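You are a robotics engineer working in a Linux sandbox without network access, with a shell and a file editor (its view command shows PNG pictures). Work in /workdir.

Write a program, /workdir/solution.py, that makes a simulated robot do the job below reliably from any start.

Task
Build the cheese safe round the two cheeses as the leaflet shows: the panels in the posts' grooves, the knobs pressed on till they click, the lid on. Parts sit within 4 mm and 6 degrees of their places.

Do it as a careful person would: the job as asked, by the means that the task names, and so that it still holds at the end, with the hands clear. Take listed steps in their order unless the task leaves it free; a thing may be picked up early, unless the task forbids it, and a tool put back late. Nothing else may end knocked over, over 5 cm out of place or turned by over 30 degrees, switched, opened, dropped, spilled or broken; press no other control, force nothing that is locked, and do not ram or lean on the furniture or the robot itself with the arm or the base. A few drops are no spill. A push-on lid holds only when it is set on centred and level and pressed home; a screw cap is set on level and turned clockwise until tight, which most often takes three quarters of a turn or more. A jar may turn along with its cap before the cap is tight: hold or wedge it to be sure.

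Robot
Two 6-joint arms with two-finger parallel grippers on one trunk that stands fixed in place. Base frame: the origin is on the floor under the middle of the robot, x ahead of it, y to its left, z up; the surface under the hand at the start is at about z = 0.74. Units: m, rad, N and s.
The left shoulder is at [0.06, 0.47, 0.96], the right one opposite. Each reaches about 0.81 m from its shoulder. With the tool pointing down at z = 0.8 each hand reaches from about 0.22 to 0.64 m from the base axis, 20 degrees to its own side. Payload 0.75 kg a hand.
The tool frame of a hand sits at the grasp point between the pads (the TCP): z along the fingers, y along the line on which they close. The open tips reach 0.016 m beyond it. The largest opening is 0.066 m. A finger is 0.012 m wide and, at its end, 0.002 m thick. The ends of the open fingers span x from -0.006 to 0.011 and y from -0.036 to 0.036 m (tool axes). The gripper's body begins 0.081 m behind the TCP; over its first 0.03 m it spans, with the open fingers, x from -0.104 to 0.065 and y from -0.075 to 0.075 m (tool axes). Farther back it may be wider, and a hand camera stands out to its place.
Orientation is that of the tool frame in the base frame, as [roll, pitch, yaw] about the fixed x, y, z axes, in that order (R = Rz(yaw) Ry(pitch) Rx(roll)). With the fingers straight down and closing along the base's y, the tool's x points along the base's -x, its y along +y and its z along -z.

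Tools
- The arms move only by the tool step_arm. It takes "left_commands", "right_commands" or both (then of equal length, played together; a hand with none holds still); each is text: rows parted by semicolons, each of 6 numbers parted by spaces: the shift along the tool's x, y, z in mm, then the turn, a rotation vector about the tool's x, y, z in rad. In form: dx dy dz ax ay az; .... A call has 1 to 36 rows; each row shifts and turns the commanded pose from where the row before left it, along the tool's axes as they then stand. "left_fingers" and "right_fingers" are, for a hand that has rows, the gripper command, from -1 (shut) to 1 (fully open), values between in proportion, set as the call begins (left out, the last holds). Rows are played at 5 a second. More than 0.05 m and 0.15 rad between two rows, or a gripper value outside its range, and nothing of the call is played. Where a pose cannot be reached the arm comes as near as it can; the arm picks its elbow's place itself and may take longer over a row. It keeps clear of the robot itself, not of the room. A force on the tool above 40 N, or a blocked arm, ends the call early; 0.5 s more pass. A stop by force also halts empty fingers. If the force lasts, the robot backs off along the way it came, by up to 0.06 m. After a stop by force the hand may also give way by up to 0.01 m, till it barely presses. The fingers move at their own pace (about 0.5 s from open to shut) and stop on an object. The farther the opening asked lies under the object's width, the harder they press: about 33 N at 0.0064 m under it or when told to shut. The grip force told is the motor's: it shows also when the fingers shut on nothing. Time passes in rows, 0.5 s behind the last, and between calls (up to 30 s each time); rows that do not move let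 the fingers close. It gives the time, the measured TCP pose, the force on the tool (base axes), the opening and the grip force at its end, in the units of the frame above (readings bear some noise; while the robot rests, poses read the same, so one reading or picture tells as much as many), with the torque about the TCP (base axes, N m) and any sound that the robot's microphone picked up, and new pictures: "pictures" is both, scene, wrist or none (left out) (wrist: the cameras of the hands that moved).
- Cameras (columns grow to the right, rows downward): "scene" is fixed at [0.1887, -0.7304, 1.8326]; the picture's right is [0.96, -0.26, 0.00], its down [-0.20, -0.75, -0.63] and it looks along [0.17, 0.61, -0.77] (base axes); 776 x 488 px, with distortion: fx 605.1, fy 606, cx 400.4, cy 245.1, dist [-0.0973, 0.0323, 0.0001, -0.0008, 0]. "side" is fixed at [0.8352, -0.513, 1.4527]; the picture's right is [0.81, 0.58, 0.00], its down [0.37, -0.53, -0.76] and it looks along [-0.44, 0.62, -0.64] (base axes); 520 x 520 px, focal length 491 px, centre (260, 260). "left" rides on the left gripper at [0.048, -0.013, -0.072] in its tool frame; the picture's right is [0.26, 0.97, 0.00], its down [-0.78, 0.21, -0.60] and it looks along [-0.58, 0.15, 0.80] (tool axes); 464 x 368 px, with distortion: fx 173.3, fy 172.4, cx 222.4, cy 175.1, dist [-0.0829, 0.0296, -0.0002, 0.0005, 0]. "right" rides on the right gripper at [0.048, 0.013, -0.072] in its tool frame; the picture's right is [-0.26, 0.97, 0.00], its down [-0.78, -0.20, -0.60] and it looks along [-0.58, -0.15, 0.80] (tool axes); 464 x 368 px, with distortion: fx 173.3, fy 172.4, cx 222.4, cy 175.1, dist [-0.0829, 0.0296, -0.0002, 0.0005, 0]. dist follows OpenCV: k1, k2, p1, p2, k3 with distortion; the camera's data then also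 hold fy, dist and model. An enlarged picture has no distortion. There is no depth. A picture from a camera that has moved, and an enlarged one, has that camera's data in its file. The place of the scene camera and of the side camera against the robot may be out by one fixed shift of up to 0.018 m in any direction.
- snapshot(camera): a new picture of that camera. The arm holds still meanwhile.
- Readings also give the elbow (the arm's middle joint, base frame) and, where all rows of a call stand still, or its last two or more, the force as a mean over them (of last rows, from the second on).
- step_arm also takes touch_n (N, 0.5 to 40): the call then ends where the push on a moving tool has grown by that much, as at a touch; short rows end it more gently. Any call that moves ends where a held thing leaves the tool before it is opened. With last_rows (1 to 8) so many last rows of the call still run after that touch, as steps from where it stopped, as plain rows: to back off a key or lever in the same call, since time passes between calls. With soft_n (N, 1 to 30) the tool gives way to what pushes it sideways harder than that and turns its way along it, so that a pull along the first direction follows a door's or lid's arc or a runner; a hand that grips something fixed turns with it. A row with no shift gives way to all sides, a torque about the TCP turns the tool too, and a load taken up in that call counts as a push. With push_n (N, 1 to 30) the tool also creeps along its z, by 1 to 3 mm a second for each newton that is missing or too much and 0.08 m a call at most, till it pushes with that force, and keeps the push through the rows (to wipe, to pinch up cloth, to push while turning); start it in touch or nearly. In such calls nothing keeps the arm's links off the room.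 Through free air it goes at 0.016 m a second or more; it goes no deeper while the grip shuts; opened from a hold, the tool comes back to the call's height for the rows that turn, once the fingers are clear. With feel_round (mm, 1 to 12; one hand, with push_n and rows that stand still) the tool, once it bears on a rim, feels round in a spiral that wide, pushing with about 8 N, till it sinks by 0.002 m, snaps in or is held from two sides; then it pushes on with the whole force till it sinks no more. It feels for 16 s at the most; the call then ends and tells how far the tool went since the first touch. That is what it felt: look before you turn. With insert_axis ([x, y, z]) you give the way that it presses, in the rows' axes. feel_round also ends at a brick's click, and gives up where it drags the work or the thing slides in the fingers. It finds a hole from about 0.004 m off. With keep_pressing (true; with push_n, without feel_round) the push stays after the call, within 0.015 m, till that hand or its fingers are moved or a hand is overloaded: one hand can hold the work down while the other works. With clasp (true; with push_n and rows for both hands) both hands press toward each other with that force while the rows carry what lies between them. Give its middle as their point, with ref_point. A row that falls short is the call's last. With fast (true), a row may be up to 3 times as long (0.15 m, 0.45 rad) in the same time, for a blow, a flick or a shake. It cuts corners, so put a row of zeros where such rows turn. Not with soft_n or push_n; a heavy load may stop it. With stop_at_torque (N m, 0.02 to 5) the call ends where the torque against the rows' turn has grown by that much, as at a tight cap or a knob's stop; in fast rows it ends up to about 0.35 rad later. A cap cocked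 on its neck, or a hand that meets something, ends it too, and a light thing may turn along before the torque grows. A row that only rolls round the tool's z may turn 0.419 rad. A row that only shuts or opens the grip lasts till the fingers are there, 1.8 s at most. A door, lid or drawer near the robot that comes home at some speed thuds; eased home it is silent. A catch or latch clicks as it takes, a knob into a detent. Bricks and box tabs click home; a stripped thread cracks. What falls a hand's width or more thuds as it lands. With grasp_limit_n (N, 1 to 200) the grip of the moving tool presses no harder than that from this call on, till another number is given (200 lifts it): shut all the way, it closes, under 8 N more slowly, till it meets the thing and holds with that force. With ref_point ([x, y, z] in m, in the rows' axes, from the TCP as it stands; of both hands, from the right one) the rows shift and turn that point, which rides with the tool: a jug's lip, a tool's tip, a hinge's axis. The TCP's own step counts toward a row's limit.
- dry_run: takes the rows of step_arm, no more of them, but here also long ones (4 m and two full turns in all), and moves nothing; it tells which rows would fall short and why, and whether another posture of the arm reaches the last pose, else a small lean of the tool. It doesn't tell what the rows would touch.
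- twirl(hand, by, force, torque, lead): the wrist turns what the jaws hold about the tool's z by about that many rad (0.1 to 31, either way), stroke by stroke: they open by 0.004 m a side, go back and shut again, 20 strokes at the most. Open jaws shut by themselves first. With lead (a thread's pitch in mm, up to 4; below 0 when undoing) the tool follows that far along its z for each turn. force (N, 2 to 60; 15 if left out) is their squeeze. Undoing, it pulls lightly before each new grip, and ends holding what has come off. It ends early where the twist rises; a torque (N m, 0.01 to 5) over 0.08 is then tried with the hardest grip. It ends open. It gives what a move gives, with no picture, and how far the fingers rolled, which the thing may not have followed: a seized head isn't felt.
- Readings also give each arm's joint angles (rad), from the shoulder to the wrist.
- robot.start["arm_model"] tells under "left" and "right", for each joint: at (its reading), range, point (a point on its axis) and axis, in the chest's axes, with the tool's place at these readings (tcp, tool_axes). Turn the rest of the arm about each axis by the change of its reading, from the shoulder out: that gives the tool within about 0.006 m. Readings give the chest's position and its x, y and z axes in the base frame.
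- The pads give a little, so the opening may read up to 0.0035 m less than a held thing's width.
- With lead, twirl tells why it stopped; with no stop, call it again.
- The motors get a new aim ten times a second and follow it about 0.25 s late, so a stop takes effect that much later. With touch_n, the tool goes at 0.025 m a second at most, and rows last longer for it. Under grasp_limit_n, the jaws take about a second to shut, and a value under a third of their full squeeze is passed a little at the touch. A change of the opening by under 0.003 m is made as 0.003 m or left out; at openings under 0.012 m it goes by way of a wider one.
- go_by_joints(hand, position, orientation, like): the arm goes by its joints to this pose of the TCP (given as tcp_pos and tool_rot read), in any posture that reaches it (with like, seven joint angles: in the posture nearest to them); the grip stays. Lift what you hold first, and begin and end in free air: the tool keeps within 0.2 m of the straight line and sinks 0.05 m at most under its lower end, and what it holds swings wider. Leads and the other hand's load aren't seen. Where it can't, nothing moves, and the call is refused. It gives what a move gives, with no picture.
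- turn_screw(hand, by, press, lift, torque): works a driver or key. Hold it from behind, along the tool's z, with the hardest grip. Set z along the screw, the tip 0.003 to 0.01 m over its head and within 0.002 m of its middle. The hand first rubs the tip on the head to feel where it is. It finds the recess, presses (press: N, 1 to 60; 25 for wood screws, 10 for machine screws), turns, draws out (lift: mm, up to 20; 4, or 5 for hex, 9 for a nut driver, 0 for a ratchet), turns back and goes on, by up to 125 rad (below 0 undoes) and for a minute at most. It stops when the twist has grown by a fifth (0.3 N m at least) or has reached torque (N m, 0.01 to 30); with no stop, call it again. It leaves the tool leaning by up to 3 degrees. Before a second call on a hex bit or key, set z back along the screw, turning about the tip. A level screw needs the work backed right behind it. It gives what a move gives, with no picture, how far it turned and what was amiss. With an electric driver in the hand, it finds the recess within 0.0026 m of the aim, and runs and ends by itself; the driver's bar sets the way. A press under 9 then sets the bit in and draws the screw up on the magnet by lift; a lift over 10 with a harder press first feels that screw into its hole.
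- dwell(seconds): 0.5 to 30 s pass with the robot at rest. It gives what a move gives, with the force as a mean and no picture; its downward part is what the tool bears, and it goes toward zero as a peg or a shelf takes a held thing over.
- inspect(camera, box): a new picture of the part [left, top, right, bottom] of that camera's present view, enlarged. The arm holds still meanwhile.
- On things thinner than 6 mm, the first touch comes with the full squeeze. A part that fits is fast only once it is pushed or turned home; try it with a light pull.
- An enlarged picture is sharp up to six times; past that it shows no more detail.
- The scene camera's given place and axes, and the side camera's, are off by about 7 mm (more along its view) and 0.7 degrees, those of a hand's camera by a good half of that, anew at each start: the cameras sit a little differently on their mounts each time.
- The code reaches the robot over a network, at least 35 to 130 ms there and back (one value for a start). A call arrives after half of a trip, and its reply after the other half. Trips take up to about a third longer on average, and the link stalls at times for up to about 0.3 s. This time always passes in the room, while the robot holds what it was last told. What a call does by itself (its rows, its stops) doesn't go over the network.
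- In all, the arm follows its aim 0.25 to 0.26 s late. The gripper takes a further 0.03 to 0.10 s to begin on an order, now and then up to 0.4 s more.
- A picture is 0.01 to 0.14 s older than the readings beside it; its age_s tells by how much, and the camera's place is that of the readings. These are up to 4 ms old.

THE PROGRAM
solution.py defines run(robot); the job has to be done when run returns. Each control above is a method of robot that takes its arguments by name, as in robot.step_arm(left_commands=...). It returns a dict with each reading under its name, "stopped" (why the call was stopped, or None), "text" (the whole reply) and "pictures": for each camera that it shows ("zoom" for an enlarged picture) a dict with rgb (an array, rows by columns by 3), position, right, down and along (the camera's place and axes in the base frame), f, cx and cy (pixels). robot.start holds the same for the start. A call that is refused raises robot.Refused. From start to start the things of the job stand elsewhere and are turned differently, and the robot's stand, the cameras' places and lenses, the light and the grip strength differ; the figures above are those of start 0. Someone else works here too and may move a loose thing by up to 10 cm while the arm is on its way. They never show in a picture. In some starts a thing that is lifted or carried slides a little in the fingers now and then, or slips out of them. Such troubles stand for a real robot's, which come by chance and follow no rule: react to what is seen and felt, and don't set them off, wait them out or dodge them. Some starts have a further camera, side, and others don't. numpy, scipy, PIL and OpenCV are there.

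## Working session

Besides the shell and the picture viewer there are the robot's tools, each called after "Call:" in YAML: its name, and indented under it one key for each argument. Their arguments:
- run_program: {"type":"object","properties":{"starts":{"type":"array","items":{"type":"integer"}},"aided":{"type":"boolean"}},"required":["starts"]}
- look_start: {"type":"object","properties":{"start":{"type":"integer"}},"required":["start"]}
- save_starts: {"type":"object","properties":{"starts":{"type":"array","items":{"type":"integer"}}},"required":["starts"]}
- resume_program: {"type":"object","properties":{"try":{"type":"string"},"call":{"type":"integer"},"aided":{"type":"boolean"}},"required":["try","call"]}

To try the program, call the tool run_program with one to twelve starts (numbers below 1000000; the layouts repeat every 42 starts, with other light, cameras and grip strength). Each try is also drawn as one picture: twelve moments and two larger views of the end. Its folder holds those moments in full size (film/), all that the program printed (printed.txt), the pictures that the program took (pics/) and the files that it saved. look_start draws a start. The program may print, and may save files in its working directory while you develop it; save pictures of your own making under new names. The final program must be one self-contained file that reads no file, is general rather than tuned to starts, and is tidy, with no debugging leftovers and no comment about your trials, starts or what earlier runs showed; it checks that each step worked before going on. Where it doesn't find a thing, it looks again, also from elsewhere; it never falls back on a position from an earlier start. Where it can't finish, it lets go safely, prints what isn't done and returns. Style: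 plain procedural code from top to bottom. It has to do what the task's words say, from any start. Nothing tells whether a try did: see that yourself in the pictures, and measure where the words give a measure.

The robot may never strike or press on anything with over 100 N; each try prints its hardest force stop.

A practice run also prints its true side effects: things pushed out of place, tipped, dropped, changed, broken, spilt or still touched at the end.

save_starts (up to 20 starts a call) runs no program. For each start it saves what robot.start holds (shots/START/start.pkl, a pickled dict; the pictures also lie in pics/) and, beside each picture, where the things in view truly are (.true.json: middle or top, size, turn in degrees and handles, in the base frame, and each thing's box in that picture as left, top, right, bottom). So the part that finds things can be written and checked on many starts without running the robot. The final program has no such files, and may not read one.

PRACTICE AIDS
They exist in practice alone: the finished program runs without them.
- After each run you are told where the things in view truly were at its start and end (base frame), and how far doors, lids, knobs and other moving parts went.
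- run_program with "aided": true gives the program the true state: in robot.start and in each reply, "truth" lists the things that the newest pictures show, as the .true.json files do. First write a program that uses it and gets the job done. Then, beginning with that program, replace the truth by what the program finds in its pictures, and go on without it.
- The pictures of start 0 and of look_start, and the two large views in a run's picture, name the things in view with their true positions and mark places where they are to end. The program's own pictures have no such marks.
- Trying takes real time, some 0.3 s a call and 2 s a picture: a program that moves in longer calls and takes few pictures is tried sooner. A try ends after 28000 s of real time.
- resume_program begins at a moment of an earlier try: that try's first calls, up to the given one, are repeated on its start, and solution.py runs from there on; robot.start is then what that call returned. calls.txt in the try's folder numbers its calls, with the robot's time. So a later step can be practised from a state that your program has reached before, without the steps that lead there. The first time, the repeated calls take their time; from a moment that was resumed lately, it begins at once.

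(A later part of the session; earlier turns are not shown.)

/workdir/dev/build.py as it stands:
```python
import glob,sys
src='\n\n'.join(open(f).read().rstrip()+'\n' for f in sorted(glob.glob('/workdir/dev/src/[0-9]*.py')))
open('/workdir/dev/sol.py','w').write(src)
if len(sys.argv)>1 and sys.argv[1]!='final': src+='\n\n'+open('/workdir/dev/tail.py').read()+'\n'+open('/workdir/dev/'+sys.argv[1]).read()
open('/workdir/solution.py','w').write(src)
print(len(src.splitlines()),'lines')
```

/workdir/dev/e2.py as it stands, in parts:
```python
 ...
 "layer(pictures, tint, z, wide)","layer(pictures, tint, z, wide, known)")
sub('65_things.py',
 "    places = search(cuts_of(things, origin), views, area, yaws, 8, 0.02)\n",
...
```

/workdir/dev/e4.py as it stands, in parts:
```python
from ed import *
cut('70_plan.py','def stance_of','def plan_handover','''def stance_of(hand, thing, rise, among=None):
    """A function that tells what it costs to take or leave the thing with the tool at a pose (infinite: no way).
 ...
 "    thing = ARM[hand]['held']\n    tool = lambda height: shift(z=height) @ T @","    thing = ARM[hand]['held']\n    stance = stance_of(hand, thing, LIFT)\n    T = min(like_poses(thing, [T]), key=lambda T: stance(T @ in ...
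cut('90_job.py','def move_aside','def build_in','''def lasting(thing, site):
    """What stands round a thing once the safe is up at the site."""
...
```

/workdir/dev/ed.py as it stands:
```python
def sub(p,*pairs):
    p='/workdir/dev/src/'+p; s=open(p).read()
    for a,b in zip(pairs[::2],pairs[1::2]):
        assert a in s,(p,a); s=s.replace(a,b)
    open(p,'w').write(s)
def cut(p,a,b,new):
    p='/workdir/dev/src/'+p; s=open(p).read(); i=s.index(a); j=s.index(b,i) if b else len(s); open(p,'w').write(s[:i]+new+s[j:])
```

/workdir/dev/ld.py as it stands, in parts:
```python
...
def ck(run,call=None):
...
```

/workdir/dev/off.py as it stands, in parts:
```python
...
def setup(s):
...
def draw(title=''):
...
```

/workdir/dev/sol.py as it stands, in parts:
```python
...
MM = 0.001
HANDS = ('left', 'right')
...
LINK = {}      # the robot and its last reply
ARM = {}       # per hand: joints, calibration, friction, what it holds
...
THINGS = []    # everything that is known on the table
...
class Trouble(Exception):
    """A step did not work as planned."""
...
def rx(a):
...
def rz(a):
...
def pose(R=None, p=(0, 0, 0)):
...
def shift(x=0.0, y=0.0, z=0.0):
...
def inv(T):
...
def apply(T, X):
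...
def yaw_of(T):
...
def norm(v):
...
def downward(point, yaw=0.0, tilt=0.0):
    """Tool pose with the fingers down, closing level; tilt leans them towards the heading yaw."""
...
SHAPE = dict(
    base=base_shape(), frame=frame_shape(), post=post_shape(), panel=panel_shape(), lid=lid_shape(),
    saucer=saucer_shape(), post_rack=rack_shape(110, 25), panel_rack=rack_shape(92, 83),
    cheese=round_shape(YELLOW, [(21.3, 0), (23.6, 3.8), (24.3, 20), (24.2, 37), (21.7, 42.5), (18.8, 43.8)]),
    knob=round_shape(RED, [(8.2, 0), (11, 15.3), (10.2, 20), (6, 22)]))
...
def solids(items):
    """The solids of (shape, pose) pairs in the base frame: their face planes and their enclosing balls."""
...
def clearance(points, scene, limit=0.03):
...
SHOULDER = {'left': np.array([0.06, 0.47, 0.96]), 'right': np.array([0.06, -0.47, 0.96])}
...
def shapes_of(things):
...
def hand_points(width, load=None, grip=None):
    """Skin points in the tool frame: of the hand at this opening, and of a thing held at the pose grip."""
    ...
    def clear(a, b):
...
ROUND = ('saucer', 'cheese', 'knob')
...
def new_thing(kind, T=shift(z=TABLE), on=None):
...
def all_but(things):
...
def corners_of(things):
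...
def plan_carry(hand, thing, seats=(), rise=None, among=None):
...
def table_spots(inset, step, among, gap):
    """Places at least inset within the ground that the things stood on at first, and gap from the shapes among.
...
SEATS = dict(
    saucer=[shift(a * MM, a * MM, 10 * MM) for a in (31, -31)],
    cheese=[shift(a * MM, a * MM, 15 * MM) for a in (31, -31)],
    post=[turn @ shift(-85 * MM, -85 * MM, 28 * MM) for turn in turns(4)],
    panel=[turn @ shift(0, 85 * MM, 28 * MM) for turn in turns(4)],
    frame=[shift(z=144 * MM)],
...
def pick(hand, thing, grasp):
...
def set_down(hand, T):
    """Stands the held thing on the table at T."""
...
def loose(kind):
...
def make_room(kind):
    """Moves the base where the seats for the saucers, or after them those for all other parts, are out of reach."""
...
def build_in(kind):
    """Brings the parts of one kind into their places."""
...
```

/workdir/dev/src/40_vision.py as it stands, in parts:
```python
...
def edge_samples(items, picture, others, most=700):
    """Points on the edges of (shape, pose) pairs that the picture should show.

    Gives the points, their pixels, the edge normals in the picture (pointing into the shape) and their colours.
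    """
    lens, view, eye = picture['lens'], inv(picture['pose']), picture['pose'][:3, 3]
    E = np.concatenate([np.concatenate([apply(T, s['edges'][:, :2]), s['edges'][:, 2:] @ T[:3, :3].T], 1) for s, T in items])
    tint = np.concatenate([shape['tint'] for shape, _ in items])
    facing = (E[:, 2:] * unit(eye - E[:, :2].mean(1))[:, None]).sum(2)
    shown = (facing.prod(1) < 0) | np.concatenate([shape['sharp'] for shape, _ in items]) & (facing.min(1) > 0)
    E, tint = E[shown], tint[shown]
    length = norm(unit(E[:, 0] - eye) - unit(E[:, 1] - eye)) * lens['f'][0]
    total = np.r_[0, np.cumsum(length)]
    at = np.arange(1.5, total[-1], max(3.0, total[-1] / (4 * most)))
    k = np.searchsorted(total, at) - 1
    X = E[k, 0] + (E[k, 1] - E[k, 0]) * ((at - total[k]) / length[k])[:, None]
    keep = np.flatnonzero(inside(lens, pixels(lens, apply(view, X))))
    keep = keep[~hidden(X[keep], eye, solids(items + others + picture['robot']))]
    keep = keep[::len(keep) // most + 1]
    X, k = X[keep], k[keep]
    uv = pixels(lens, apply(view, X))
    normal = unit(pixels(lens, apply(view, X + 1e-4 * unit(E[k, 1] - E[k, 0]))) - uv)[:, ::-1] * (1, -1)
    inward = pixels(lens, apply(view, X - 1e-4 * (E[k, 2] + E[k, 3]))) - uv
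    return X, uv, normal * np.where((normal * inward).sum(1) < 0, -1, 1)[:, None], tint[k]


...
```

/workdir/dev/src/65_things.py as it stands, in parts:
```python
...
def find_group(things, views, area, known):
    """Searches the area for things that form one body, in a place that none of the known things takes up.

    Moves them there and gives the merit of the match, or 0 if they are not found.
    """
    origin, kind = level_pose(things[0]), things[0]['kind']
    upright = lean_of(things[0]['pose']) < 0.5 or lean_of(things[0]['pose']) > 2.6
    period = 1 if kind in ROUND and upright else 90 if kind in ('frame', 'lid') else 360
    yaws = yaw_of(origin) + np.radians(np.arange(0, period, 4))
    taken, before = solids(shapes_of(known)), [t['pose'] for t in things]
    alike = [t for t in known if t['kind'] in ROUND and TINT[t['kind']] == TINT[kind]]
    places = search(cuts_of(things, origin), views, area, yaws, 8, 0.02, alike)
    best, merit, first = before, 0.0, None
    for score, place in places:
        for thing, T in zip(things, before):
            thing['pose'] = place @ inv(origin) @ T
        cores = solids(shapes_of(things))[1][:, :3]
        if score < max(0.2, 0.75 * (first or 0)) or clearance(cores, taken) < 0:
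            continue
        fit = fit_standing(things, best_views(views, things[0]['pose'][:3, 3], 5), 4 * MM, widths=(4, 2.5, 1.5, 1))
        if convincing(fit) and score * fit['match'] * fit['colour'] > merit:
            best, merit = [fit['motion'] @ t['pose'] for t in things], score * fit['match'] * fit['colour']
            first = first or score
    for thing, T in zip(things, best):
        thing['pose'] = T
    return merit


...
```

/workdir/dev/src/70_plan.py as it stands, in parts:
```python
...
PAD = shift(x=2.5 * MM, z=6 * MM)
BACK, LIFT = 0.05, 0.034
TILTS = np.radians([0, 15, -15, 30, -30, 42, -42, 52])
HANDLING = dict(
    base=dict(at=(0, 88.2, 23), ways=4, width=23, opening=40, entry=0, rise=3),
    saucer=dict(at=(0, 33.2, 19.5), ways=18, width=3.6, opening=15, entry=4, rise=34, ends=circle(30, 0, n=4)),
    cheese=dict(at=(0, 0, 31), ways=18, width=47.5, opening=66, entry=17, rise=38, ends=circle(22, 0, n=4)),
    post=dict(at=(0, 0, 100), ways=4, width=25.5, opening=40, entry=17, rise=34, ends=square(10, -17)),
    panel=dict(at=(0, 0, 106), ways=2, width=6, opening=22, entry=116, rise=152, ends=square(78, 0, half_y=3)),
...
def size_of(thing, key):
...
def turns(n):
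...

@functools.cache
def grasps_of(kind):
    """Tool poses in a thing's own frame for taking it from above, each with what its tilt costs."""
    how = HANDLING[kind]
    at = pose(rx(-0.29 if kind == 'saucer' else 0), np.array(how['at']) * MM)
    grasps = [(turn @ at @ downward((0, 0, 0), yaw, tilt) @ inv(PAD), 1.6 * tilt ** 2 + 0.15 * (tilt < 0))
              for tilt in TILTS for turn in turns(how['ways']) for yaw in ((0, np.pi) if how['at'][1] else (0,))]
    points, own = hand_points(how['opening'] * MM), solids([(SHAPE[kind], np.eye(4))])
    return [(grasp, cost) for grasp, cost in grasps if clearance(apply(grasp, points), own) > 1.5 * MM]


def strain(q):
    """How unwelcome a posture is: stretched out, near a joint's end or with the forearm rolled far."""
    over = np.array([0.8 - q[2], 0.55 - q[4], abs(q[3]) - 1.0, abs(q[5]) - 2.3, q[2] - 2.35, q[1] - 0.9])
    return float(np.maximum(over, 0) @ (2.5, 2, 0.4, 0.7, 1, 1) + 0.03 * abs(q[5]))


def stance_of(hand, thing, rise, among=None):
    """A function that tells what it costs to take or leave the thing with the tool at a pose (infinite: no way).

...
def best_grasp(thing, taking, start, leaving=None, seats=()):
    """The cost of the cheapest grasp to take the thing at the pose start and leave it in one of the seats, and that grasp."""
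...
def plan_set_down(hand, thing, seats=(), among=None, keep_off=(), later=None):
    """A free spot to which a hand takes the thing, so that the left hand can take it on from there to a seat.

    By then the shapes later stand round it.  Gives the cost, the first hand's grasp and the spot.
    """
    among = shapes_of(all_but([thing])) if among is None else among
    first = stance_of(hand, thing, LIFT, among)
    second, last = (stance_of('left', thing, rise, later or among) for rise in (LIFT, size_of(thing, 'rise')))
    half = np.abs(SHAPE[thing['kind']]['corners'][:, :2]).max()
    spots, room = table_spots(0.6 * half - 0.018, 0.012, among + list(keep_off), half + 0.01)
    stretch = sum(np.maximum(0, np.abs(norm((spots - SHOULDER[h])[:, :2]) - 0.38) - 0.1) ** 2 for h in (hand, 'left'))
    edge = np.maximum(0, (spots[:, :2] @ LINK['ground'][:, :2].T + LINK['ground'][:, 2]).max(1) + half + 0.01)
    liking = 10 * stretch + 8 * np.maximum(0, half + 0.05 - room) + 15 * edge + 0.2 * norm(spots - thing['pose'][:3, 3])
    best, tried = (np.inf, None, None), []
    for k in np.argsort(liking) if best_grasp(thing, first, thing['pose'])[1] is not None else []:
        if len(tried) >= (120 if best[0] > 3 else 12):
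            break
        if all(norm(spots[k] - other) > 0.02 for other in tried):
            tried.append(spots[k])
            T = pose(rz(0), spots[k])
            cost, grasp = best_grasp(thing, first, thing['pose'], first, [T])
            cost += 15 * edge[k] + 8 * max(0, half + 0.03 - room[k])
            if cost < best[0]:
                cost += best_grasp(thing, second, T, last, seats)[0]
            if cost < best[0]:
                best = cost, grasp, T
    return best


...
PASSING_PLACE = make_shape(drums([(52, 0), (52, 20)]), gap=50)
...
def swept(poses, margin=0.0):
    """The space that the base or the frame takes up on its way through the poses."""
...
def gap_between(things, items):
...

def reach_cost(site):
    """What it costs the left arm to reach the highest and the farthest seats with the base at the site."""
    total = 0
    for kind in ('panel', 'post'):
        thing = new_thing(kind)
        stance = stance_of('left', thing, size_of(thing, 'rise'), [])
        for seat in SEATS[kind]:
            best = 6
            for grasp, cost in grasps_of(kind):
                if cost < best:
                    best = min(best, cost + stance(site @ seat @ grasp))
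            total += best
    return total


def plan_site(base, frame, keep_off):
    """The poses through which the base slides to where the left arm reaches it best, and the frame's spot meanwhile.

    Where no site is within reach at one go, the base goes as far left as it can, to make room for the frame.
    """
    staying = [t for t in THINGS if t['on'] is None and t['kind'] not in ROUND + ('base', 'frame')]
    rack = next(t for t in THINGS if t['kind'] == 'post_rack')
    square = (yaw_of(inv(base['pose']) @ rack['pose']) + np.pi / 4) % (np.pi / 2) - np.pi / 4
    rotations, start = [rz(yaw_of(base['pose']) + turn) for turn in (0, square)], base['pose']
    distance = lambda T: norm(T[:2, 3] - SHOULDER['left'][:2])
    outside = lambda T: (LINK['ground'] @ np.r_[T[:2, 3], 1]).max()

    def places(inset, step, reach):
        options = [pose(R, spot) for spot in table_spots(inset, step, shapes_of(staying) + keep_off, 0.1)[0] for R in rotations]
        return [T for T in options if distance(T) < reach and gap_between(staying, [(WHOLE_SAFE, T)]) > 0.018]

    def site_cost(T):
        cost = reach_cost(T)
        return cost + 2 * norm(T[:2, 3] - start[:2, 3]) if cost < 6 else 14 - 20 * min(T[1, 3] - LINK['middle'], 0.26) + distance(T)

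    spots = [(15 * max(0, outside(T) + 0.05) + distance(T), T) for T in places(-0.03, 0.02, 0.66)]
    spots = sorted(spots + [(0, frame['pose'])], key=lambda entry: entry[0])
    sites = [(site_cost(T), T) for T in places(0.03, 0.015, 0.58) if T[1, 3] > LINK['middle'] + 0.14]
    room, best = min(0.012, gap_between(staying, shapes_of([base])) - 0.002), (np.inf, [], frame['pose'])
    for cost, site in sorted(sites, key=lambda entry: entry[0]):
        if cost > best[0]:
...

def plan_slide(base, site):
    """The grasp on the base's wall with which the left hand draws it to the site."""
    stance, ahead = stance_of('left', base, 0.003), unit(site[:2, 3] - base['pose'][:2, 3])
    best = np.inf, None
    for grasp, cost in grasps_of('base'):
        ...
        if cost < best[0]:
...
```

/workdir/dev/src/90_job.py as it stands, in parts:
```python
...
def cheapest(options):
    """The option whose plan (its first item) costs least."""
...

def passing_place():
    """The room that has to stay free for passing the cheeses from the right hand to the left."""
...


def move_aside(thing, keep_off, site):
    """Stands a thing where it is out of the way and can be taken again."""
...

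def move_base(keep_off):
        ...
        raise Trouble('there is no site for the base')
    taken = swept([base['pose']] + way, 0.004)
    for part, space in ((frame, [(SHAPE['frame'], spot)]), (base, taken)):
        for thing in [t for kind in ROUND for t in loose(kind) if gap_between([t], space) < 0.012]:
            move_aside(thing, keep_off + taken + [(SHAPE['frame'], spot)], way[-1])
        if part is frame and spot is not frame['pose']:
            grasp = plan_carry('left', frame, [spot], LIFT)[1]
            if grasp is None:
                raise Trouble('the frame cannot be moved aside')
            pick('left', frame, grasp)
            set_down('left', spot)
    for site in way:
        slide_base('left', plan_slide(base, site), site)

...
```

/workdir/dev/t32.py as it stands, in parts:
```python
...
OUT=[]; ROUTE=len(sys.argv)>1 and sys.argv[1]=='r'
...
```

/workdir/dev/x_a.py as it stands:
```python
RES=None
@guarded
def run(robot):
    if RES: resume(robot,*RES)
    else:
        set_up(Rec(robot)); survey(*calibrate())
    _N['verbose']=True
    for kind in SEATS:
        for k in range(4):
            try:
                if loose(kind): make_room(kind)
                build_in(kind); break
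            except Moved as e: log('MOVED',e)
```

View /workdir/dev/m1.png

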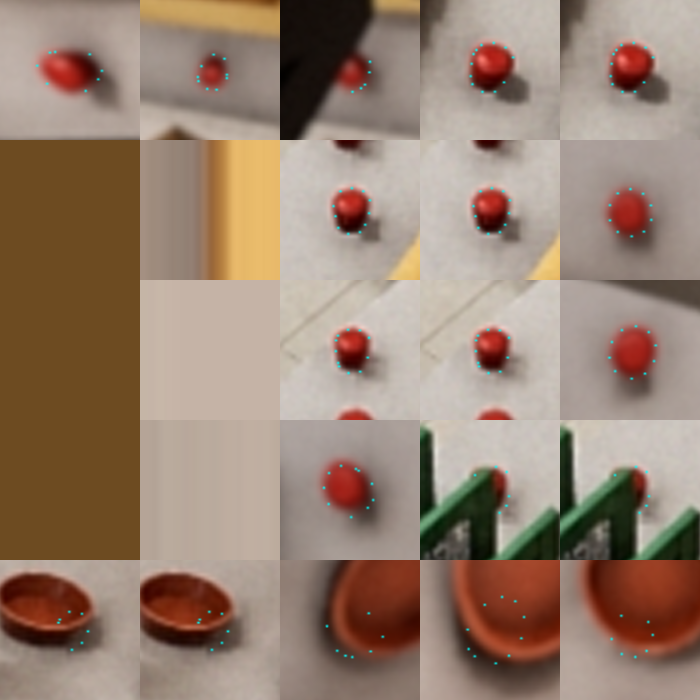

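```bash
cd /workdir/dev && cat > e6.py <<'E'
from ed import *
sub('40_vision.py',"at = np.arange(1.5, total[-1], max(3.0, total[-1] / (4 * most)))","at = np.arange(0.5, total[-1], max(np.clip(total[-1] / 40, 1, 3), total[-1] / (4 * most)))")
sub('65_things.py',"score < max(0.2, 0.75 * (first or 0))","score < max(0.35 if kind == 'knob' else 0.2, 0.75 * (first or 0))")
E
python e6.py; python build.py final >/dev/null; python t35.py 014_start2 9;  python t35.py 014_start3 10; cat > t33.py <<'E'
from t32 import *
ims=[]
P=lambda X:np.c_[(0.75-X[:,1])*530,(0.8-X[:,0])*530].astype(np.int32)
for s in [a for a in sys.argv[1:] if a!='r']:
    if '_' in s: ck(s)
    else: setup(int(s))
    OUT.clear()
    for h in HANDS: ARM[h].update(held=None,grip=None,width=0.066)
    try:
        for k in SEATS:
            if loose(k): sol.make_room(k); sol.build_in(k)
    except Trouble as e: OUT.append('FAIL %s'%e); kind=[k for k in SEATS if k in str(e)][0]
    print(s,' '.join(OUT).replace('(0.0)','').replace('(0.1)',''))
    im=draw(str(s))
    for p in P(table_spots(0.0,0.01,[],-1)[0]): im[p[1],p[0]]=(150,150,150)
    if 'FAIL' in OUT[-1]:
        for x in loose(kind): print('  ',x['pose'][:2,3],[ '%.1f'%plan_carry(h,x,())[0] for h in HANDS],end='')
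        print()
    ims.append(im)
if len(ims)%2: ims.append(ims[-1]*0)
cv2.imwrite('/workdir/dev/m1.png',np.vstack([np.hstack(ims[i:i+2]) for i in range(0,len(ims),2)]))
E
python t33.py 014_start0 20 34 7 15 17 19 25
```

```text
[139, 141, 143, 145, 147, 150, 152, 154, 156]
0.84 [0.65 0.21] m0.84 c1.00 n134 [143, 147, 145, 139, 156]
0.81 [0.34 0.17] m0.87 c1.00 n96 [152, 154, 139, 156, 147]
0.80 [0.3  0.22] m0.86 c1.00 n95 [152, 154, 139, 156, 147]
0.56 [0.33 0.07] m0.82 c0.62 n70 [152, 154, 147, 139, 156]
0.21 [0.4  0.64] m0.42 c1.00 n111 [139, 156, 145, 143, 141]
0.21 [0.41 0.21] m0.00 c0.00 n0 [154, 145, 147, 139, 156]
[142, 144, 146, 148, 150, 153, 155, 157, 159, 160]
0.83 [0.35 0.06] m0.86 c0.95 n63 [155, 157, 160, 150, 159]
0.82 [0.41 0.3 ] m0.90 c0.99 n114 [160, 144, 150, 148, 159]
0.80 [0.31 0.1 ] m0.89 c1.00 n68 [155, 157, 160, 150, 159]
0.77 [0.28 0.27] m0.90 c1.00 n64 [155, 157, 160, 150, 159]
0.21 [0.5  0.52] m0.53 c1.00 n121 [159, 148, 146, 142, 160]
0.21 [0.49 0.57] m0.54 c1.00 n116 [159, 144, 146, 142, 160]
014_start0 FAIL the knob cannot be moved aside
   [0.3  0.06] ['0.0', '0.1']   [0.32 0.12] ['0.0', '0.5']   [0.64 0.1 ] ['inf', 'inf']   [0.64 0.2 ] ['0.8', 'inf']
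20 Lsa17 Lsa17 Lfr0>T FAIL the knob cannot be moved aside
   [0.35 0.25] ['0.2', 'inf']   [ 0.27 -0.04] ['inf', 'inf']   [0.62 0.22] ['inf', 'inf']   [0.34 0.16] ['0.0', 'inf']
34 Lsa17 Lsa17 Lfr0>T slide0(0.50,0.34) Lkn0>T FAIL no way to bring a cheese into place
   [ 0.36 -0.35] ['inf', '0.0']   [ 0.5 -0.3] ['inf', '0.0']
7 Lsa17 Lsa17 Lfr0>T slide0(0.55,0.18) slide0(0.55,0.37) Lkn15>T Rch15>T Lch15 FAIL no way to bring a cheese into place
   [ 0.62 -0.16] ['inf', '0.5']
15 Lsa17 Lsa22 Lfr0>T FAIL the knob cannot be moved aside
   [ 0.62 -0.01] ['inf', 'inf']   [0.3  0.04] ['0.0', '0.1']   [0.28 0.09] ['0.0', '0.2']   [0.32 0.14] ['0.2', '0.6']
17 Lsa17 Lsa22 Lfr0>T Lkn30>T Lkn30>T slide0(0.55,0.35) Rch15>T Lch0 FAIL no way to bring a cheese into place
   [ 0.58 -0.04] ['inf', 'inf']
19 Lsa17>T Lfr0>T FAIL the saucer cannot be moved aside
   [0.42 0.45] ['0.0', 'inf']   [0.64 0.42] ['0.0', 'inf']
25 Lsa17 Lsa22(0.2) Lkn0>T Lkn0>T Lfr0>T FAIL the knob cannot be moved aside
   [0.43 0.5 ] ['0.0', 'inf']   [0.62 0.01] ['inf', 'inf']   [ 0.3 -0. ] ['0.0', '0.0']   [0.55 0.46] ['0.0', 'inf']
```

View /workdir/dev/m1.png

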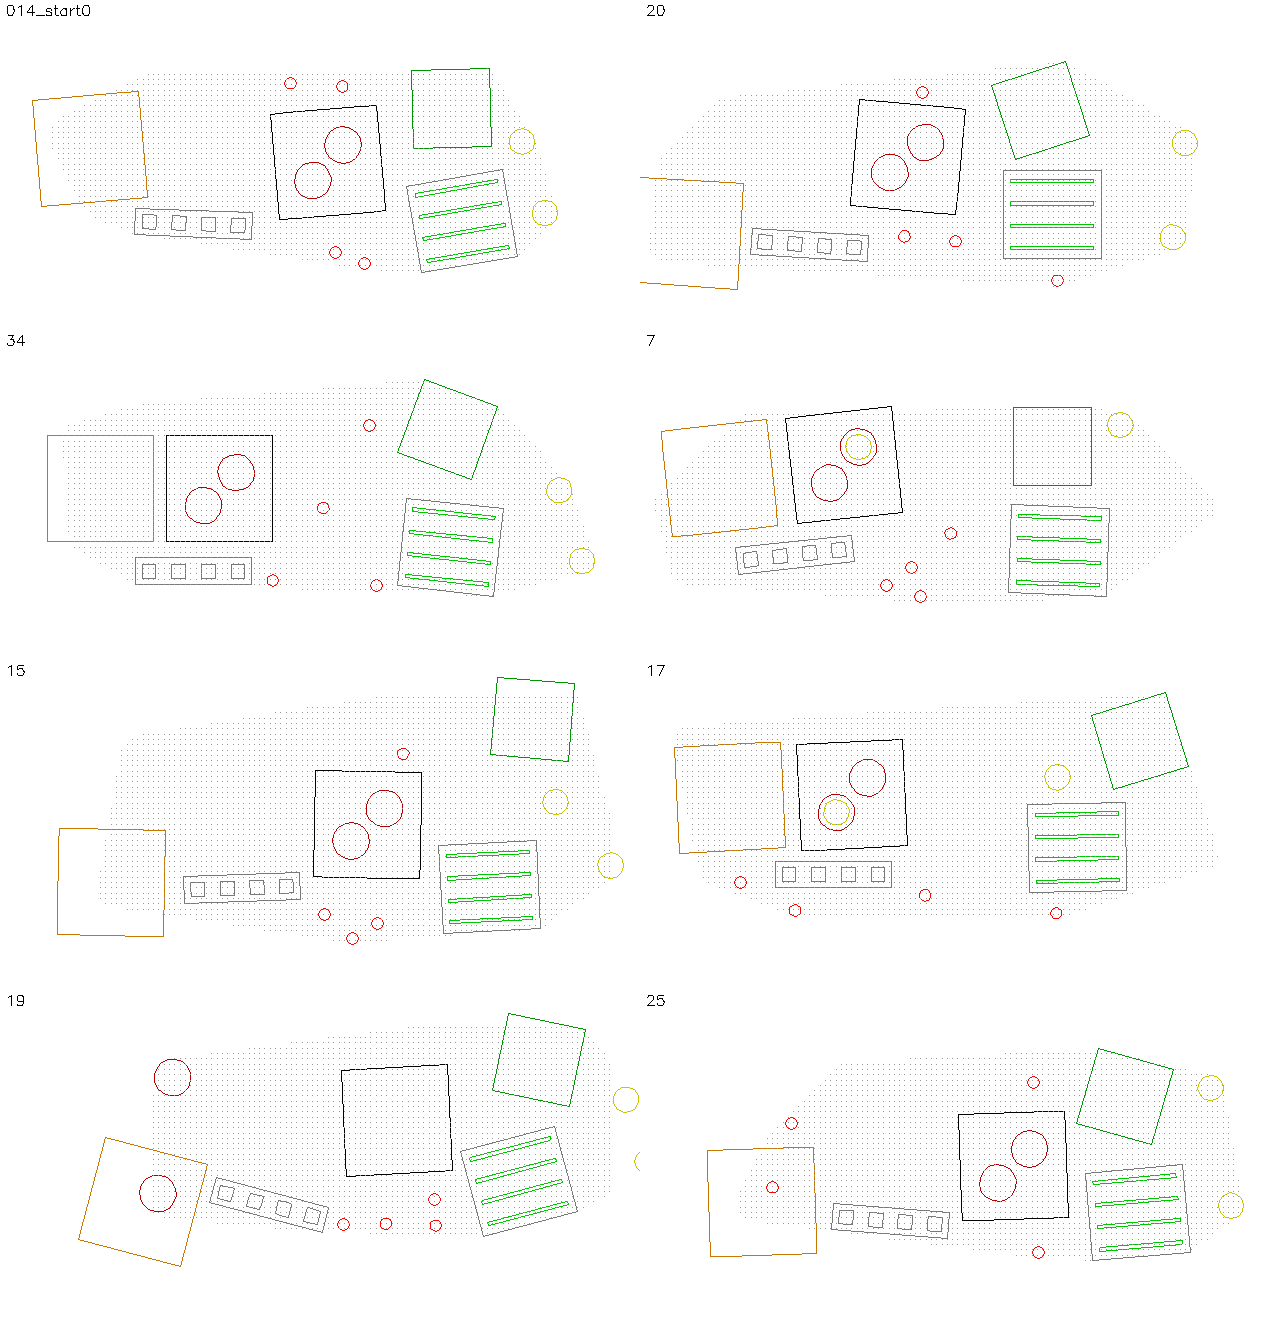

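```bash
cd /workdir/dev && cat > e7.py <<'E'
from ed import *
cut('70_plan.py','@functools.cache','def strain','''@functools.cache
def grasps_of(kind):
    """Tool poses in a thing's own frame for taking it, each with its cost: the plain and upright ones are cheapest."""
    how, grasps = HANDLING[kind], []
    at = pose(rx(-0.29 if kind == 'saucer' else 0), np.array(how['at']) * MM)
    ways = [(turn, 0) for turn in turns(how['ways'])]
    if how['ways'] > 4:
        ways += [(turn @ pose(rz(np.pi / how['ways'])), 0.3) for turn, _ in ways]
    if kind in ('panel', 'frame', 'base'):
        ways += [(turn @ shift(x=x), 0.3) for turn, _ in ways for x in (-0.025, 0.025) if kind != 'frame']
    for (degrees, odd), (turn, extra) in itertools.product(TILTS, ways):
        tilt = np.radians(degrees)
        grasps += [(turn @ at @ downward((0, 0, 0), yaw, tilt) @ inv(PAD), 1.6 * tilt ** 2 + 0.15 * (tilt < 0) + odd + extra)
                   for yaw in ((0, np.pi) if how['at'][1] else (0,))]
    points, own = hand_points(how['opening'] * MM), solids([(SHAPE[kind], np.eye(4))])
    return sorted((pair for pair in grasps if clearance(apply(pair[0], points), own) > 1.5 * MM), key=lambda pair: pair[1])


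''')
sub('70_plan.py',"TILTS = np.radians([0, 15, -15, 30, -30, 42, -42, 52])","TILTS = [(a, 0) for a in (0, 15, -15, 30, -30, 42, -42, 52)] + [(a, 0.2) for a in (8, 22, 36, 47, 60)]",
 "    if kind in ('panel', 'frame', 'base'):\n        ways += [(turn @ shift(x=x), 0.3) for turn, _ in ways for x in (-0.025, 0.025) if kind != 'frame']",
 "    if kind in ('panel', 'base'):\n        ways += [(turn @ shift(x=x), 0.3) for turn, _ in ways for x in (-0.025, 0.025)]",
 "    for k in np.argsort(liking) if best_grasp(thing, first, thing['pose'])[1] is not None else []:\n        if len(tried) >= (120 if best[0] > 3 else 12):\n            break\n        if all(norm(spots[k] - other) > 0.02 for other in tried):\n",
 "    for k in np.argsort(liking) if best_grasp(thing, first, thing['pose'])[1] is not None else []:\n        if len(tried) >= (300 if best[0] > 3.5 else 15):\n            break\n        if stretch[k] < 0.1 and all(norm(spots[k] - other) > 0.016 for other in tried):\n",
 "    stretch = sum(np.maximum(0, np.abs(norm((spots - SHOULDER[h])[:, :2]) - 0.38) - 0.1) ** 2 for h in (hand, 'left'))",
 "    stretch = sum(np.maximum(0, np.abs(norm((spots - SHOULDER[h])[:, :2]) - 0.38) - 0.1) ** 2 for h in {hand, 'left'})",
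 "stretch[k] < 0.1","stretch[k] < 0.085")
cut('70_plan.py','def reach_cost','def plan_slide','''def reach_cost(site):
    """What it costs the left arm to reach the seats of posts and panels with the base at the site."""
    posts, total = [(SHAPE['post'], site @ seat) for seat in SEATS['post']], 0
    for thing, among in ((new_thing('post'), []), (new_thing('panel'), posts)):
        stance = stance_of('left', thing, size_of(thing, 'rise'), among)
        total += sum(min(6, best_grasp(thing, stance, site @ seat)[0]) for seat in SEATS[thing['kind']])
    return total


def outline_of(things):
    """Points round the things, seen from above."""
    rings = [flat[ConvexHull(flat).vertices] for flat in (corners_of([thing])[:, :2] for thing in things)]
    return np.concatenate([np.linspace(a, b, int(norm(a - b) / 0.006) + 2) for ring in rings for a, b in zip(ring, np.roll(ring, 1, 0))])


def side_gaps(points, A, B):
    """How near the base's sides come to each point while it slides from one pose to another."""
    share = np.linspace(0, 1, int(norm(A[:2, 3] - B[:2, 3]) / 0.012) + 2)[:, None]
    yaw = yaw_of(A) + share * yaw_of(inv(A) @ B)
    x, y = np.moveaxis(points - (A[:2, 3] + share * (B[:2, 3] - A[:2, 3]))[:, None], 2, 0)
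    return np.maximum(np.abs(x * np.cos(yaw) + y * np.sin(yaw)), np.abs(y * np.cos(yaw) - x * np.sin(yaw))).min(0) - 0.1


def brushes(points, way, start=None):
    """Whether the base, sliding through these poses, comes close to a point, and closer than it stands at the start."""
    start = way[0] if start is None else start
    least = np.minimum(0.009, side_gaps(points, start, start) - 0.002)
    return any((side_gaps(points, A, B) < least).any() for A, B in zip(way, way[1:]))


def plan_site(base, frame, keep_off):
    """The poses through which the base slides to where the left arm reaches it best, and the frame's spot meanwhile.

    Where no site is within reach at one go, the base goes as far left as it can, to make room for the frame.
    """
    small = [t for t in THINGS if t['on'] is None and t['kind'] in ROUND]
    movable = [t for t in small if plan_carry('left', t)[0] < 2.5]
    staying = [t for t in all_but(movable + [base, frame]) if t['on'] is None]
    rack, start, border = next(t for t in THINGS if t['kind'] == 'post_rack'), base['pose'], outline_of(staying)
    square = (yaw_of(inv(start) @ rack['pose']) + np.pi / 4) % (np.pi / 2) - np.pi / 4
    rotations = [rz(yaw_of(start) + turn) for turn in (0, square)]
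    distance = lambda T: norm(T[:2, 3] - SHOULDER['left'][:2])
    outside = lambda T: (LINK['ground'] @ np.r_[T[:2, 3], 1]).max()
    chores = lambda blocks: sum(1.0 if t['kind'] == 'saucer' else 0.4 for t in movable if blocks(t))

    def places(inset, step, gap):
        options = [pose(R, spot) for spot in table_spots(inset, step, shapes_of(staying) + keep_off, 0.1)[0] for R in rotations]
        return [T for T in options if side_gaps(border, T, T).min() > gap]

    def site_cost(T):
        cost = reach_cost(T) if distance(T) < 0.58 else 6
        return cost + 2 * norm(T[:2, 3] - start[:2, 3]) if cost < 6 else 14 - 20 * min(T[1, 3] - LINK['middle'], 0.24) + 3 * distance(T)

    spots = [(15 * max(0, outside(T) + 0.05) + distance(T) + chores(lambda t: gap_between([t], [(SHAPE['frame'], T)]) < 0.012), T)
             for T in places(-0.03, 0.02, 0.018) if distance(T) < 0.66]
    spots = sorted(spots + [(0, frame['pose'])], key=lambda entry: entry[0])
    sites = [(site_cost(T), T) for T in places(0.03, 0.015, 0.016) if T[1, 3] > LINK['middle'] + 0.14 and distance(T) < 0.64]
    stops = [T for T in places(0.03, 0.01, 0.009) if not brushes(border, [start, T])]
    best = np.inf, [], frame['pose']
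    for cost, site in sorted(sites, key=lambda entry: entry[0]):
        if cost > best[0]:
            break
        length = lambda T: norm(T[:2, 3] - start[:2, 3]) + norm(T[:2, 3] - site[:2, 3])
        ways = [[start, site]] + [[start, stop, site] for stop in sorted(stops, key=length)[:400]]
        way = next((way for way in ways if not brushes(border, way[-2:], start)), None)
        if way:
            cost += 0.3 * len(way) + chores(lambda t: brushes(outline_of([t]), way))
            taken = swept(way)
            for effort, spot in spots:
                if cost + effort < best[0] and gap_between([new_thing('frame', spot)], taken) > 0.025:
                    best = cost + effort, way, spot
    return best[1:]


''')
cut('90_job.py','def passing_place','def move_aside','''def passing_places():
    """The room that has to stay free for passing the cheeses from the right hand to the left."""
    among = shapes_of([t for t in THINGS if t['kind'] not in ROUND + ('base', 'frame')])
    among += shapes_of([t for t in loose('knob') if plan_carry('left', t, among=among)[0] > 2.5])
    spots = [plan_set_down('right', t, among=among)[2] for t in loose('cheese') if plan_carry('left', t, among=among)[0] > 2.5]
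    return [(PASSING_PLACE, spot) for spot in spots if spot is not None]


''')
sub('90_job.py',"passing_place()","passing_places()",
'''    taken = swept([base['pose']] + way, 0.004)
    for part, space in ((frame, [(SHAPE['frame'], spot)]), (base, taken)):
        for thing in [t for kind in ROUND for t in loose(kind) if gap_between([t], space) < 0.012]:
            move_aside(thing, keep_off + taken + [(SHAPE['frame'], spot)], way[-1])
        if part is frame and spot is not frame['pose']:
            grasp = plan_carry('left', frame, [spot], LIFT)[1]
            if grasp is None:
                raise Trouble('the frame cannot be moved aside')
            pick('left', frame, grasp)
            set_down('left', spot)
    for site in way:
''','''    small, keep_off = [t for kind in ROUND for t in loose(kind)], keep_off + swept(way, 0.004) + [(SHAPE['frame'], spot)]
    if spot is not frame['pose']:
        for thing in [t for t in small if gap_between([t], keep_off[-1:]) < 0.012]:
            move_aside(thing, keep_off, way[-1])
        grasp = plan_carry('left', frame, [spot], LIFT)[1]
        if grasp is None:
            raise Trouble('the frame cannot be moved aside')
        pick('left', frame, grasp)
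        set_down('left', spot)
    for thing in [t for t in small if brushes(outline_of([t]), way)]:
        move_aside(thing, keep_off, way[-1])
    for site in way[1:]:
''')
E
python e7.py; python build.py final >/dev/null; (OMP_NUM_THREADS=1 python t32.py 0 20 34 7 15 17 > a.txt 2>&1 & OMP_NUM_THREADS=1 python t32.py 19 25 9 29 1 21 > b.txt 2>&1 ; wait); cat a.txt b.txt | cut -c1-330
```

```text
0 Lsa17 Lsa17 Lfr0>T slide0(0.51,0.18) slide0(0.52,0.32) Lkn0>T Lkn0>T Rch0>T Lch0 Rch15>T Lch0 Lpo0 Lpo0 Lpo0(0.2) Lpo15(0.3) Lpa22(0.2) Lpa22(0.2) Rpa55>H15 Lpa30(1.4) Lfr0 Lkn0 Lkn0 Lkn15 Lkn42 Rli30>T Lli0 29s
20 Lsa17 Lsa17 Lfr0>T slide0(0.49,0.43) Lkn0>T Rch30>T Lch0 Rch22>T Lch0 Lpo0 Lpo0 Lpo0 Lpo0 Lpa15 Lpa15 Lpa15 Lpa22(0.2) Lfr0 Lkn0 Lkn0 Lkn0 Lkn30 Lli47(0.7) 35s
34 Lsa17 Lsa17 Lfr0>T slide0(0.50,0.34) Rch30>T Lch0 Rch30>T Lch0 Lpo0 Lpo0 Lpo0 Lpo15 Lpa15 Lpa22(0.2) Rpa55>H15 Lpa30(0.6) Lfr0 Lkn0 Lkn0 Lkn15 Lkn42 Rli30>T Lli0 36s
7 Lsa17 Lsa17 Lfr0>T slide0(0.52,0.29) slide0(0.53,0.35) Lkn15>T Rch15>T Lch15 Rch22>T Lch15 Lpo0 Lpo0 Lpo0 Lpo15(0.3) Lpa15 Lpa15 Lpa15 Lpa30(1.1) Lfr0 Lkn0 Lkn0 Lkn15 Lkn0(0.2) Rli36>T Lli0 28s
15 Lsa17 Lsa22 FAIL there is no site for the base 15s
17 Lsa17 Lsa22 Lfr0>T slide15(0.61,0.40) Lfr0>T Lkn15>T slide15(0.52,0.61) slide0(0.47,0.62) Rch15>T Lch0 FAIL no way to bring a cheese into place 39s
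19 Lfr0>T slide15(0.55,0.23) Lsa17 Lsa17 slide0(0.55,0.23) slide0(0.55,0.23) Lkn0>T Lkn15>T Lkn30>T Rch0>T Lch15 Rch0>T Lch15 Lpo0 Lpo0 Lpo15 Lpo22(0.4) Rpa55>H15 Rpa65>H0 Rpa55>H15 FAIL no way to bring a panel into place 47s
25 Lsa17 Lsa22(0.2) FAIL there is no site for the base 11s
9 Lsa17 Lsa17 Lfr0>T slide0(0.49,0.16) slide0(0.52,0.31) Lkn0>T Rch15>T Lch0 Rch15>T Lch0 Lpo0 Lpo0 Lpo8 Lpo15(0.5) Lpa15 Lpa22(0.2) Rpa55>H15 Lpa30(1.2) Lfr0 Lkn0 Lkn0 Lkn15 Lkn15 Rli30>T Lli0 33s
29 Lsa22(0.2) Lsa22(0.6) Lfr0>T Lkn0>T slide15(0.52,0.31) Lkn15>T Rch0>T Lch0 Rch0>T Lch0 Lpo0 Lpo0 Lpo0 Lpo30 Rpa55>H15 Rpa55>H15 Rpa55>H15 Rpa35>H36(1.7) Lfr0 Lkn0 Lkn0 Lkn15 Lkn15 Rli15>T Lli0 37s
1 Lsa17 Lsa17 Lfr0>T Lkn15>T slide0(0.47,0.37) FAIL no way to bring a cheese into place 60s
21 Lfr0>T slide15(0.58,0.28) Lsa17 Lsa17 Lfr8>T slide0(0.58,0.46) slide0(0.49,0.47) Lkn15>T Lkn15>T Rch0>T Lch15 Rch15>T Lch0 Lpo0 Lpo0 Lpo0 Lpo0 Rpa55>H15 Rpa55>H15 Rpa55>H15 Rpa55>H15 Lfr8 Lkn0 Lkn0 Lkn15 Rkn0>T Lkn15 Rli15>T Lli15 49s
```

```bash
cd /workdir/dev && python build.py x_a.py
```

```text
1956 lines
```

Call:
run_program:
  starts: [0,2,5]
  aided: true

```text
start 0: the program ran to its end; ended at 354 s after 211 calls; force stops 0; side effects: none; picture: runs/015_start0/film.png
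truly, at the start (base frame, m): cheese safe base middle [0.492, 0.131, 0.754], turned -85.0 degrees; grooved corner post middle [0.38, 0.468, 0.823], turned -93.0 degrees; grooved corner post middle [0.378, 0.413, 0.823], turned 177.0 degrees; grooved corner post middle [0.375, 0.357, 0.823], turned 177.0 degrees; grooved corner post middle [0.373, 0.301, 0.823], turned -3.0 degrees; gauze panel middle [0.32, -0.134, 0.802], turned -80.0 degrees; gauze panel middle [0.362, -0.127, 0.802], turned -80.0 degrees; gauze panel middle [0.403, -0.12, 0.802], turned -80.0 degrees; gauze panel middle [0.444, -0.113, 0.802], turned -80.0 degrees; small clay saucer middle [0.419, 0.563, 0.75], turned -66.0 degrees; small hard cheese middle [0.398, -0.279, 0.762], turned -89.0 degrees; small clay saucer middle [0.544, 0.625, 0.75], turned -128.0 degrees; small hard cheese middle [0.533, -0.235, 0.762], turned 165.0 degrees; top frame middle [0.546, 0.386, 0.746], turned 82.0 degrees; green safe lid middle [0.595, -0.102, 0.758], turned -89.0 degrees; red corner knob middle [0.302, 0.061, 0.751], turned -39.0 degrees
truly, at the end (base frame, m): cheese safe base middle [0.492, 0.131, 0.754], turned -85.0 degrees; grooved corner post middle [0.38, 0.468, 0.823], turned -93.0 degrees; grooved corner post middle [0.378, 0.413, 0.823], turned 177.0 degrees; grooved corner post middle [0.375, 0.357, 0.823], turned 177.0 degrees; grooved corner post middle [0.373, 0.301, 0.823], turned -3.0 degrees; gauze panel middle [0.32, -0.134, 0.802], turned -80.0 degrees; gauze panel middle [0.362, -0.127, 0.802], turned -80.0 degrees; gauze panel middle [0.403, -0.12, 0.802], turned -80.0 degrees; gauze panel middle [0.444, -0.113, 0.802], turned -80.0 degrees; small clay saucer middle [0.459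, 0.158, 0.76], turned -169.0 degrees; small hard cheese middle [0.398, -0.279, 0.762], turned -89.0 degrees; small clay saucer middle [0.526, 0.101, 0.76], turned -156.0 degrees; small hard cheese middle [0.533, -0.235, 0.762], turned 165.0 degrees; top frame middle [0.546, 0.386, 0.746], turned 82.0 degrees; green safe lid middle [0.595, -0.102, 0.758], turned -89.0 degrees; red corner knob middle [0.302, 0.061, 0.751], turned -39.0 degrees
EXC Trouble('there is no site for the base')

start 2: the program ran to its end; ended at 480 s after 295 calls; force stops 0; side effects: none; picture: runs/015_start2/film.png
truly, at the start (base frame, m): cheese safe base middle [0.494, 0.146, 0.754], turned -80.0 degrees; grooved corner post middle [0.332, 0.519, 0.823], turned -84.0 degrees; grooved corner post middle [0.338, 0.463, 0.823], turned -174.0 degrees; grooved corner post middle [0.344, 0.407, 0.823], turned -174.0 degrees; grooved corner post middle [0.35, 0.352, 0.823], turned 6.0 degrees; gauze panel middle [0.332, -0.078, 0.802], turned -90.0 degrees; gauze panel middle [0.374, -0.078, 0.802], turned -90.0 degrees; gauze panel middle [0.416, -0.078, 0.802], turned -90.0 degrees; gauze panel middle [0.458, -0.078, 0.802], turned -90.0 degrees; small clay saucer middle [0.377, 0.639, 0.75], turned -161.0 degrees; small hard cheese middle [0.425, -0.257, 0.762], turned -100.0 degrees; small clay saucer middle [0.502, 0.639, 0.75], turned -176.0 degrees; small hard cheese middle [0.501, -0.3, 0.762], turned -16.0 degrees; top frame middle [0.562, 0.388, 0.746], turned 4.0 degrees; green safe lid middle [0.586, -0.077, 0.758], turned -7.0 degrees; red corner knob middle [0.338, 0.164, 0.751], turned -149.0 degrees
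truly, at the end (base frame, m): cheese safe base middle [0.498, 0.352, 0.754], turned -81.0 degrees; grooved corner post middle [0.332, 0.519, 0.823], turned -84.0 degrees; grooved corner post middle [0.338, 0.463, 0.823], turned -174.0 degrees; grooved corner post middle [0.344, 0.407, 0.823], turned -174.0 degrees; grooved corner post middle [0.35, 0.352, 0.823], turned 6.0 degrees; gauze panel middle [0.332, -0.078, 0.802], turned -90.0 degrees; gauze panel middle [0.374, -0.078, 0.802], turned -90.0 degrees; gauze panel middle [0.416, -0.078, 0.802], turned -90.0 degrees; gauze panel middle [0.458, -0.078, 0.802], turned -90.0 degrees; small clay saucer middle [0.462, 0.377, 0.76], turned 96.0 degrees; small hard cheese middle [0.425, -0.257, 0.762], turned -100.0 degrees; small clay saucer middle [0.533, 0.325, 0.76], turned 146.0 degrees; small hard cheese middle [0.501, -0.3, 0.762], turned -16.0 degrees; top frame middle [0.463, 0.609, 0.746], turned 10.0 degrees; green safe lid middle [0.586, -0.077, 0.758], turned -7.0 degrees; red corner knob middle [0.46, 0.142, 0.751], turned -149.0 degrees
EXC Trouble('no way to bring a cheese into place')

start 5: the program ran to its end; ended at 1448 s after 1096 calls; force stops 0; side effects: safe frame is still touched; picture: runs/015_start5/film.png
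truly, at the start (base frame, m): cheese safe base middle [0.44, 0.05, 0.754], turned -90.0 degrees; grooved corner post middle [0.335, 0.382, 0.823], turned -96.0 degrees; grooved corner post middle [0.329, 0.326, 0.823], turned 174.0 degrees; grooved corner post middle [0.323, 0.271, 0.823], turned 174.0 degrees; grooved corner post middle [0.317, 0.215, 0.823], turned -6.0 degrees; gauze panel middle [0.278, -0.166, 0.802], turned -90.0 degrees; gauze panel middle [0.32, -0.165, 0.802], turned -90.0 degrees; gauze panel middle [0.362, -0.165, 0.802], turned -90.0 degrees; gauze panel middle [0.404, -0.165, 0.802], turned -90.0 degrees; small clay saucer middle [0.293, 0.484, 0.75], turned -83.0 degrees; small hard cheese middle [0.343, -0.451, 0.762], turned -128.0 degrees; small clay saucer middle [0.455, 0.507, 0.75], turned 29.0 degrees; small hard cheese middle [0.314, -0.328, 0.762], turned 105.0 degrees; top frame middle [0.537, 0.325, 0.746], turned -87.0 degrees; green safe lid middle [0.578, -0.289, 0.758], turned 169.0 degrees; red corner knob middle [0.627, 0.109, 0.751], turned 167.0 degrees
truly, at the end (base frame, m): cheese safe base middle [0.464, 0.255, 0.754], turned -96.0 degrees; grooved corner post middle [0.558, 0.331, 0.829], turned 174.0 degrees; grooved corner post middle [0.539, 0.162, 0.829], turned 84.0 degrees; grooved corner post middle [0.389, 0.349, 0.829], turned -96.0 degrees; grooved corner post middle [0.37, 0.18, 0.829], turned -8.0 degrees; gauze panel middle [0.549, 0.246, 0.825], turned -96.0 degrees; gauze panel middle [0.38, 0.264, 0.825], turned -96.0 degrees; gauze panel middle [0.455, 0.171, 0.825], turned -6.0 degrees; gauze panel middle [0.474, 0.34, 0.825], turned -6.0 degrees; small clay saucer middle [0.436, 0.291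, 0.76], turned 138.0 degrees; small hard cheese middle [0.49, 0.221, 0.777], turned -86.0 degrees; small clay saucer middle [0.49, 0.222, 0.76], turned 11.0 degrees; small hard cheese middle [0.435, 0.29, 0.777], turned 87.0 degrees; top frame middle [0.466, 0.263, 0.915], turned -97.0 degrees; green safe lid middle [0.578, -0.289, 0.758], turned 169.0 degrees; red corner knob middle [0.627, 0.109, 0.751], turned 167.0 degrees
EXC Trouble('the frame does not go into its place')
```

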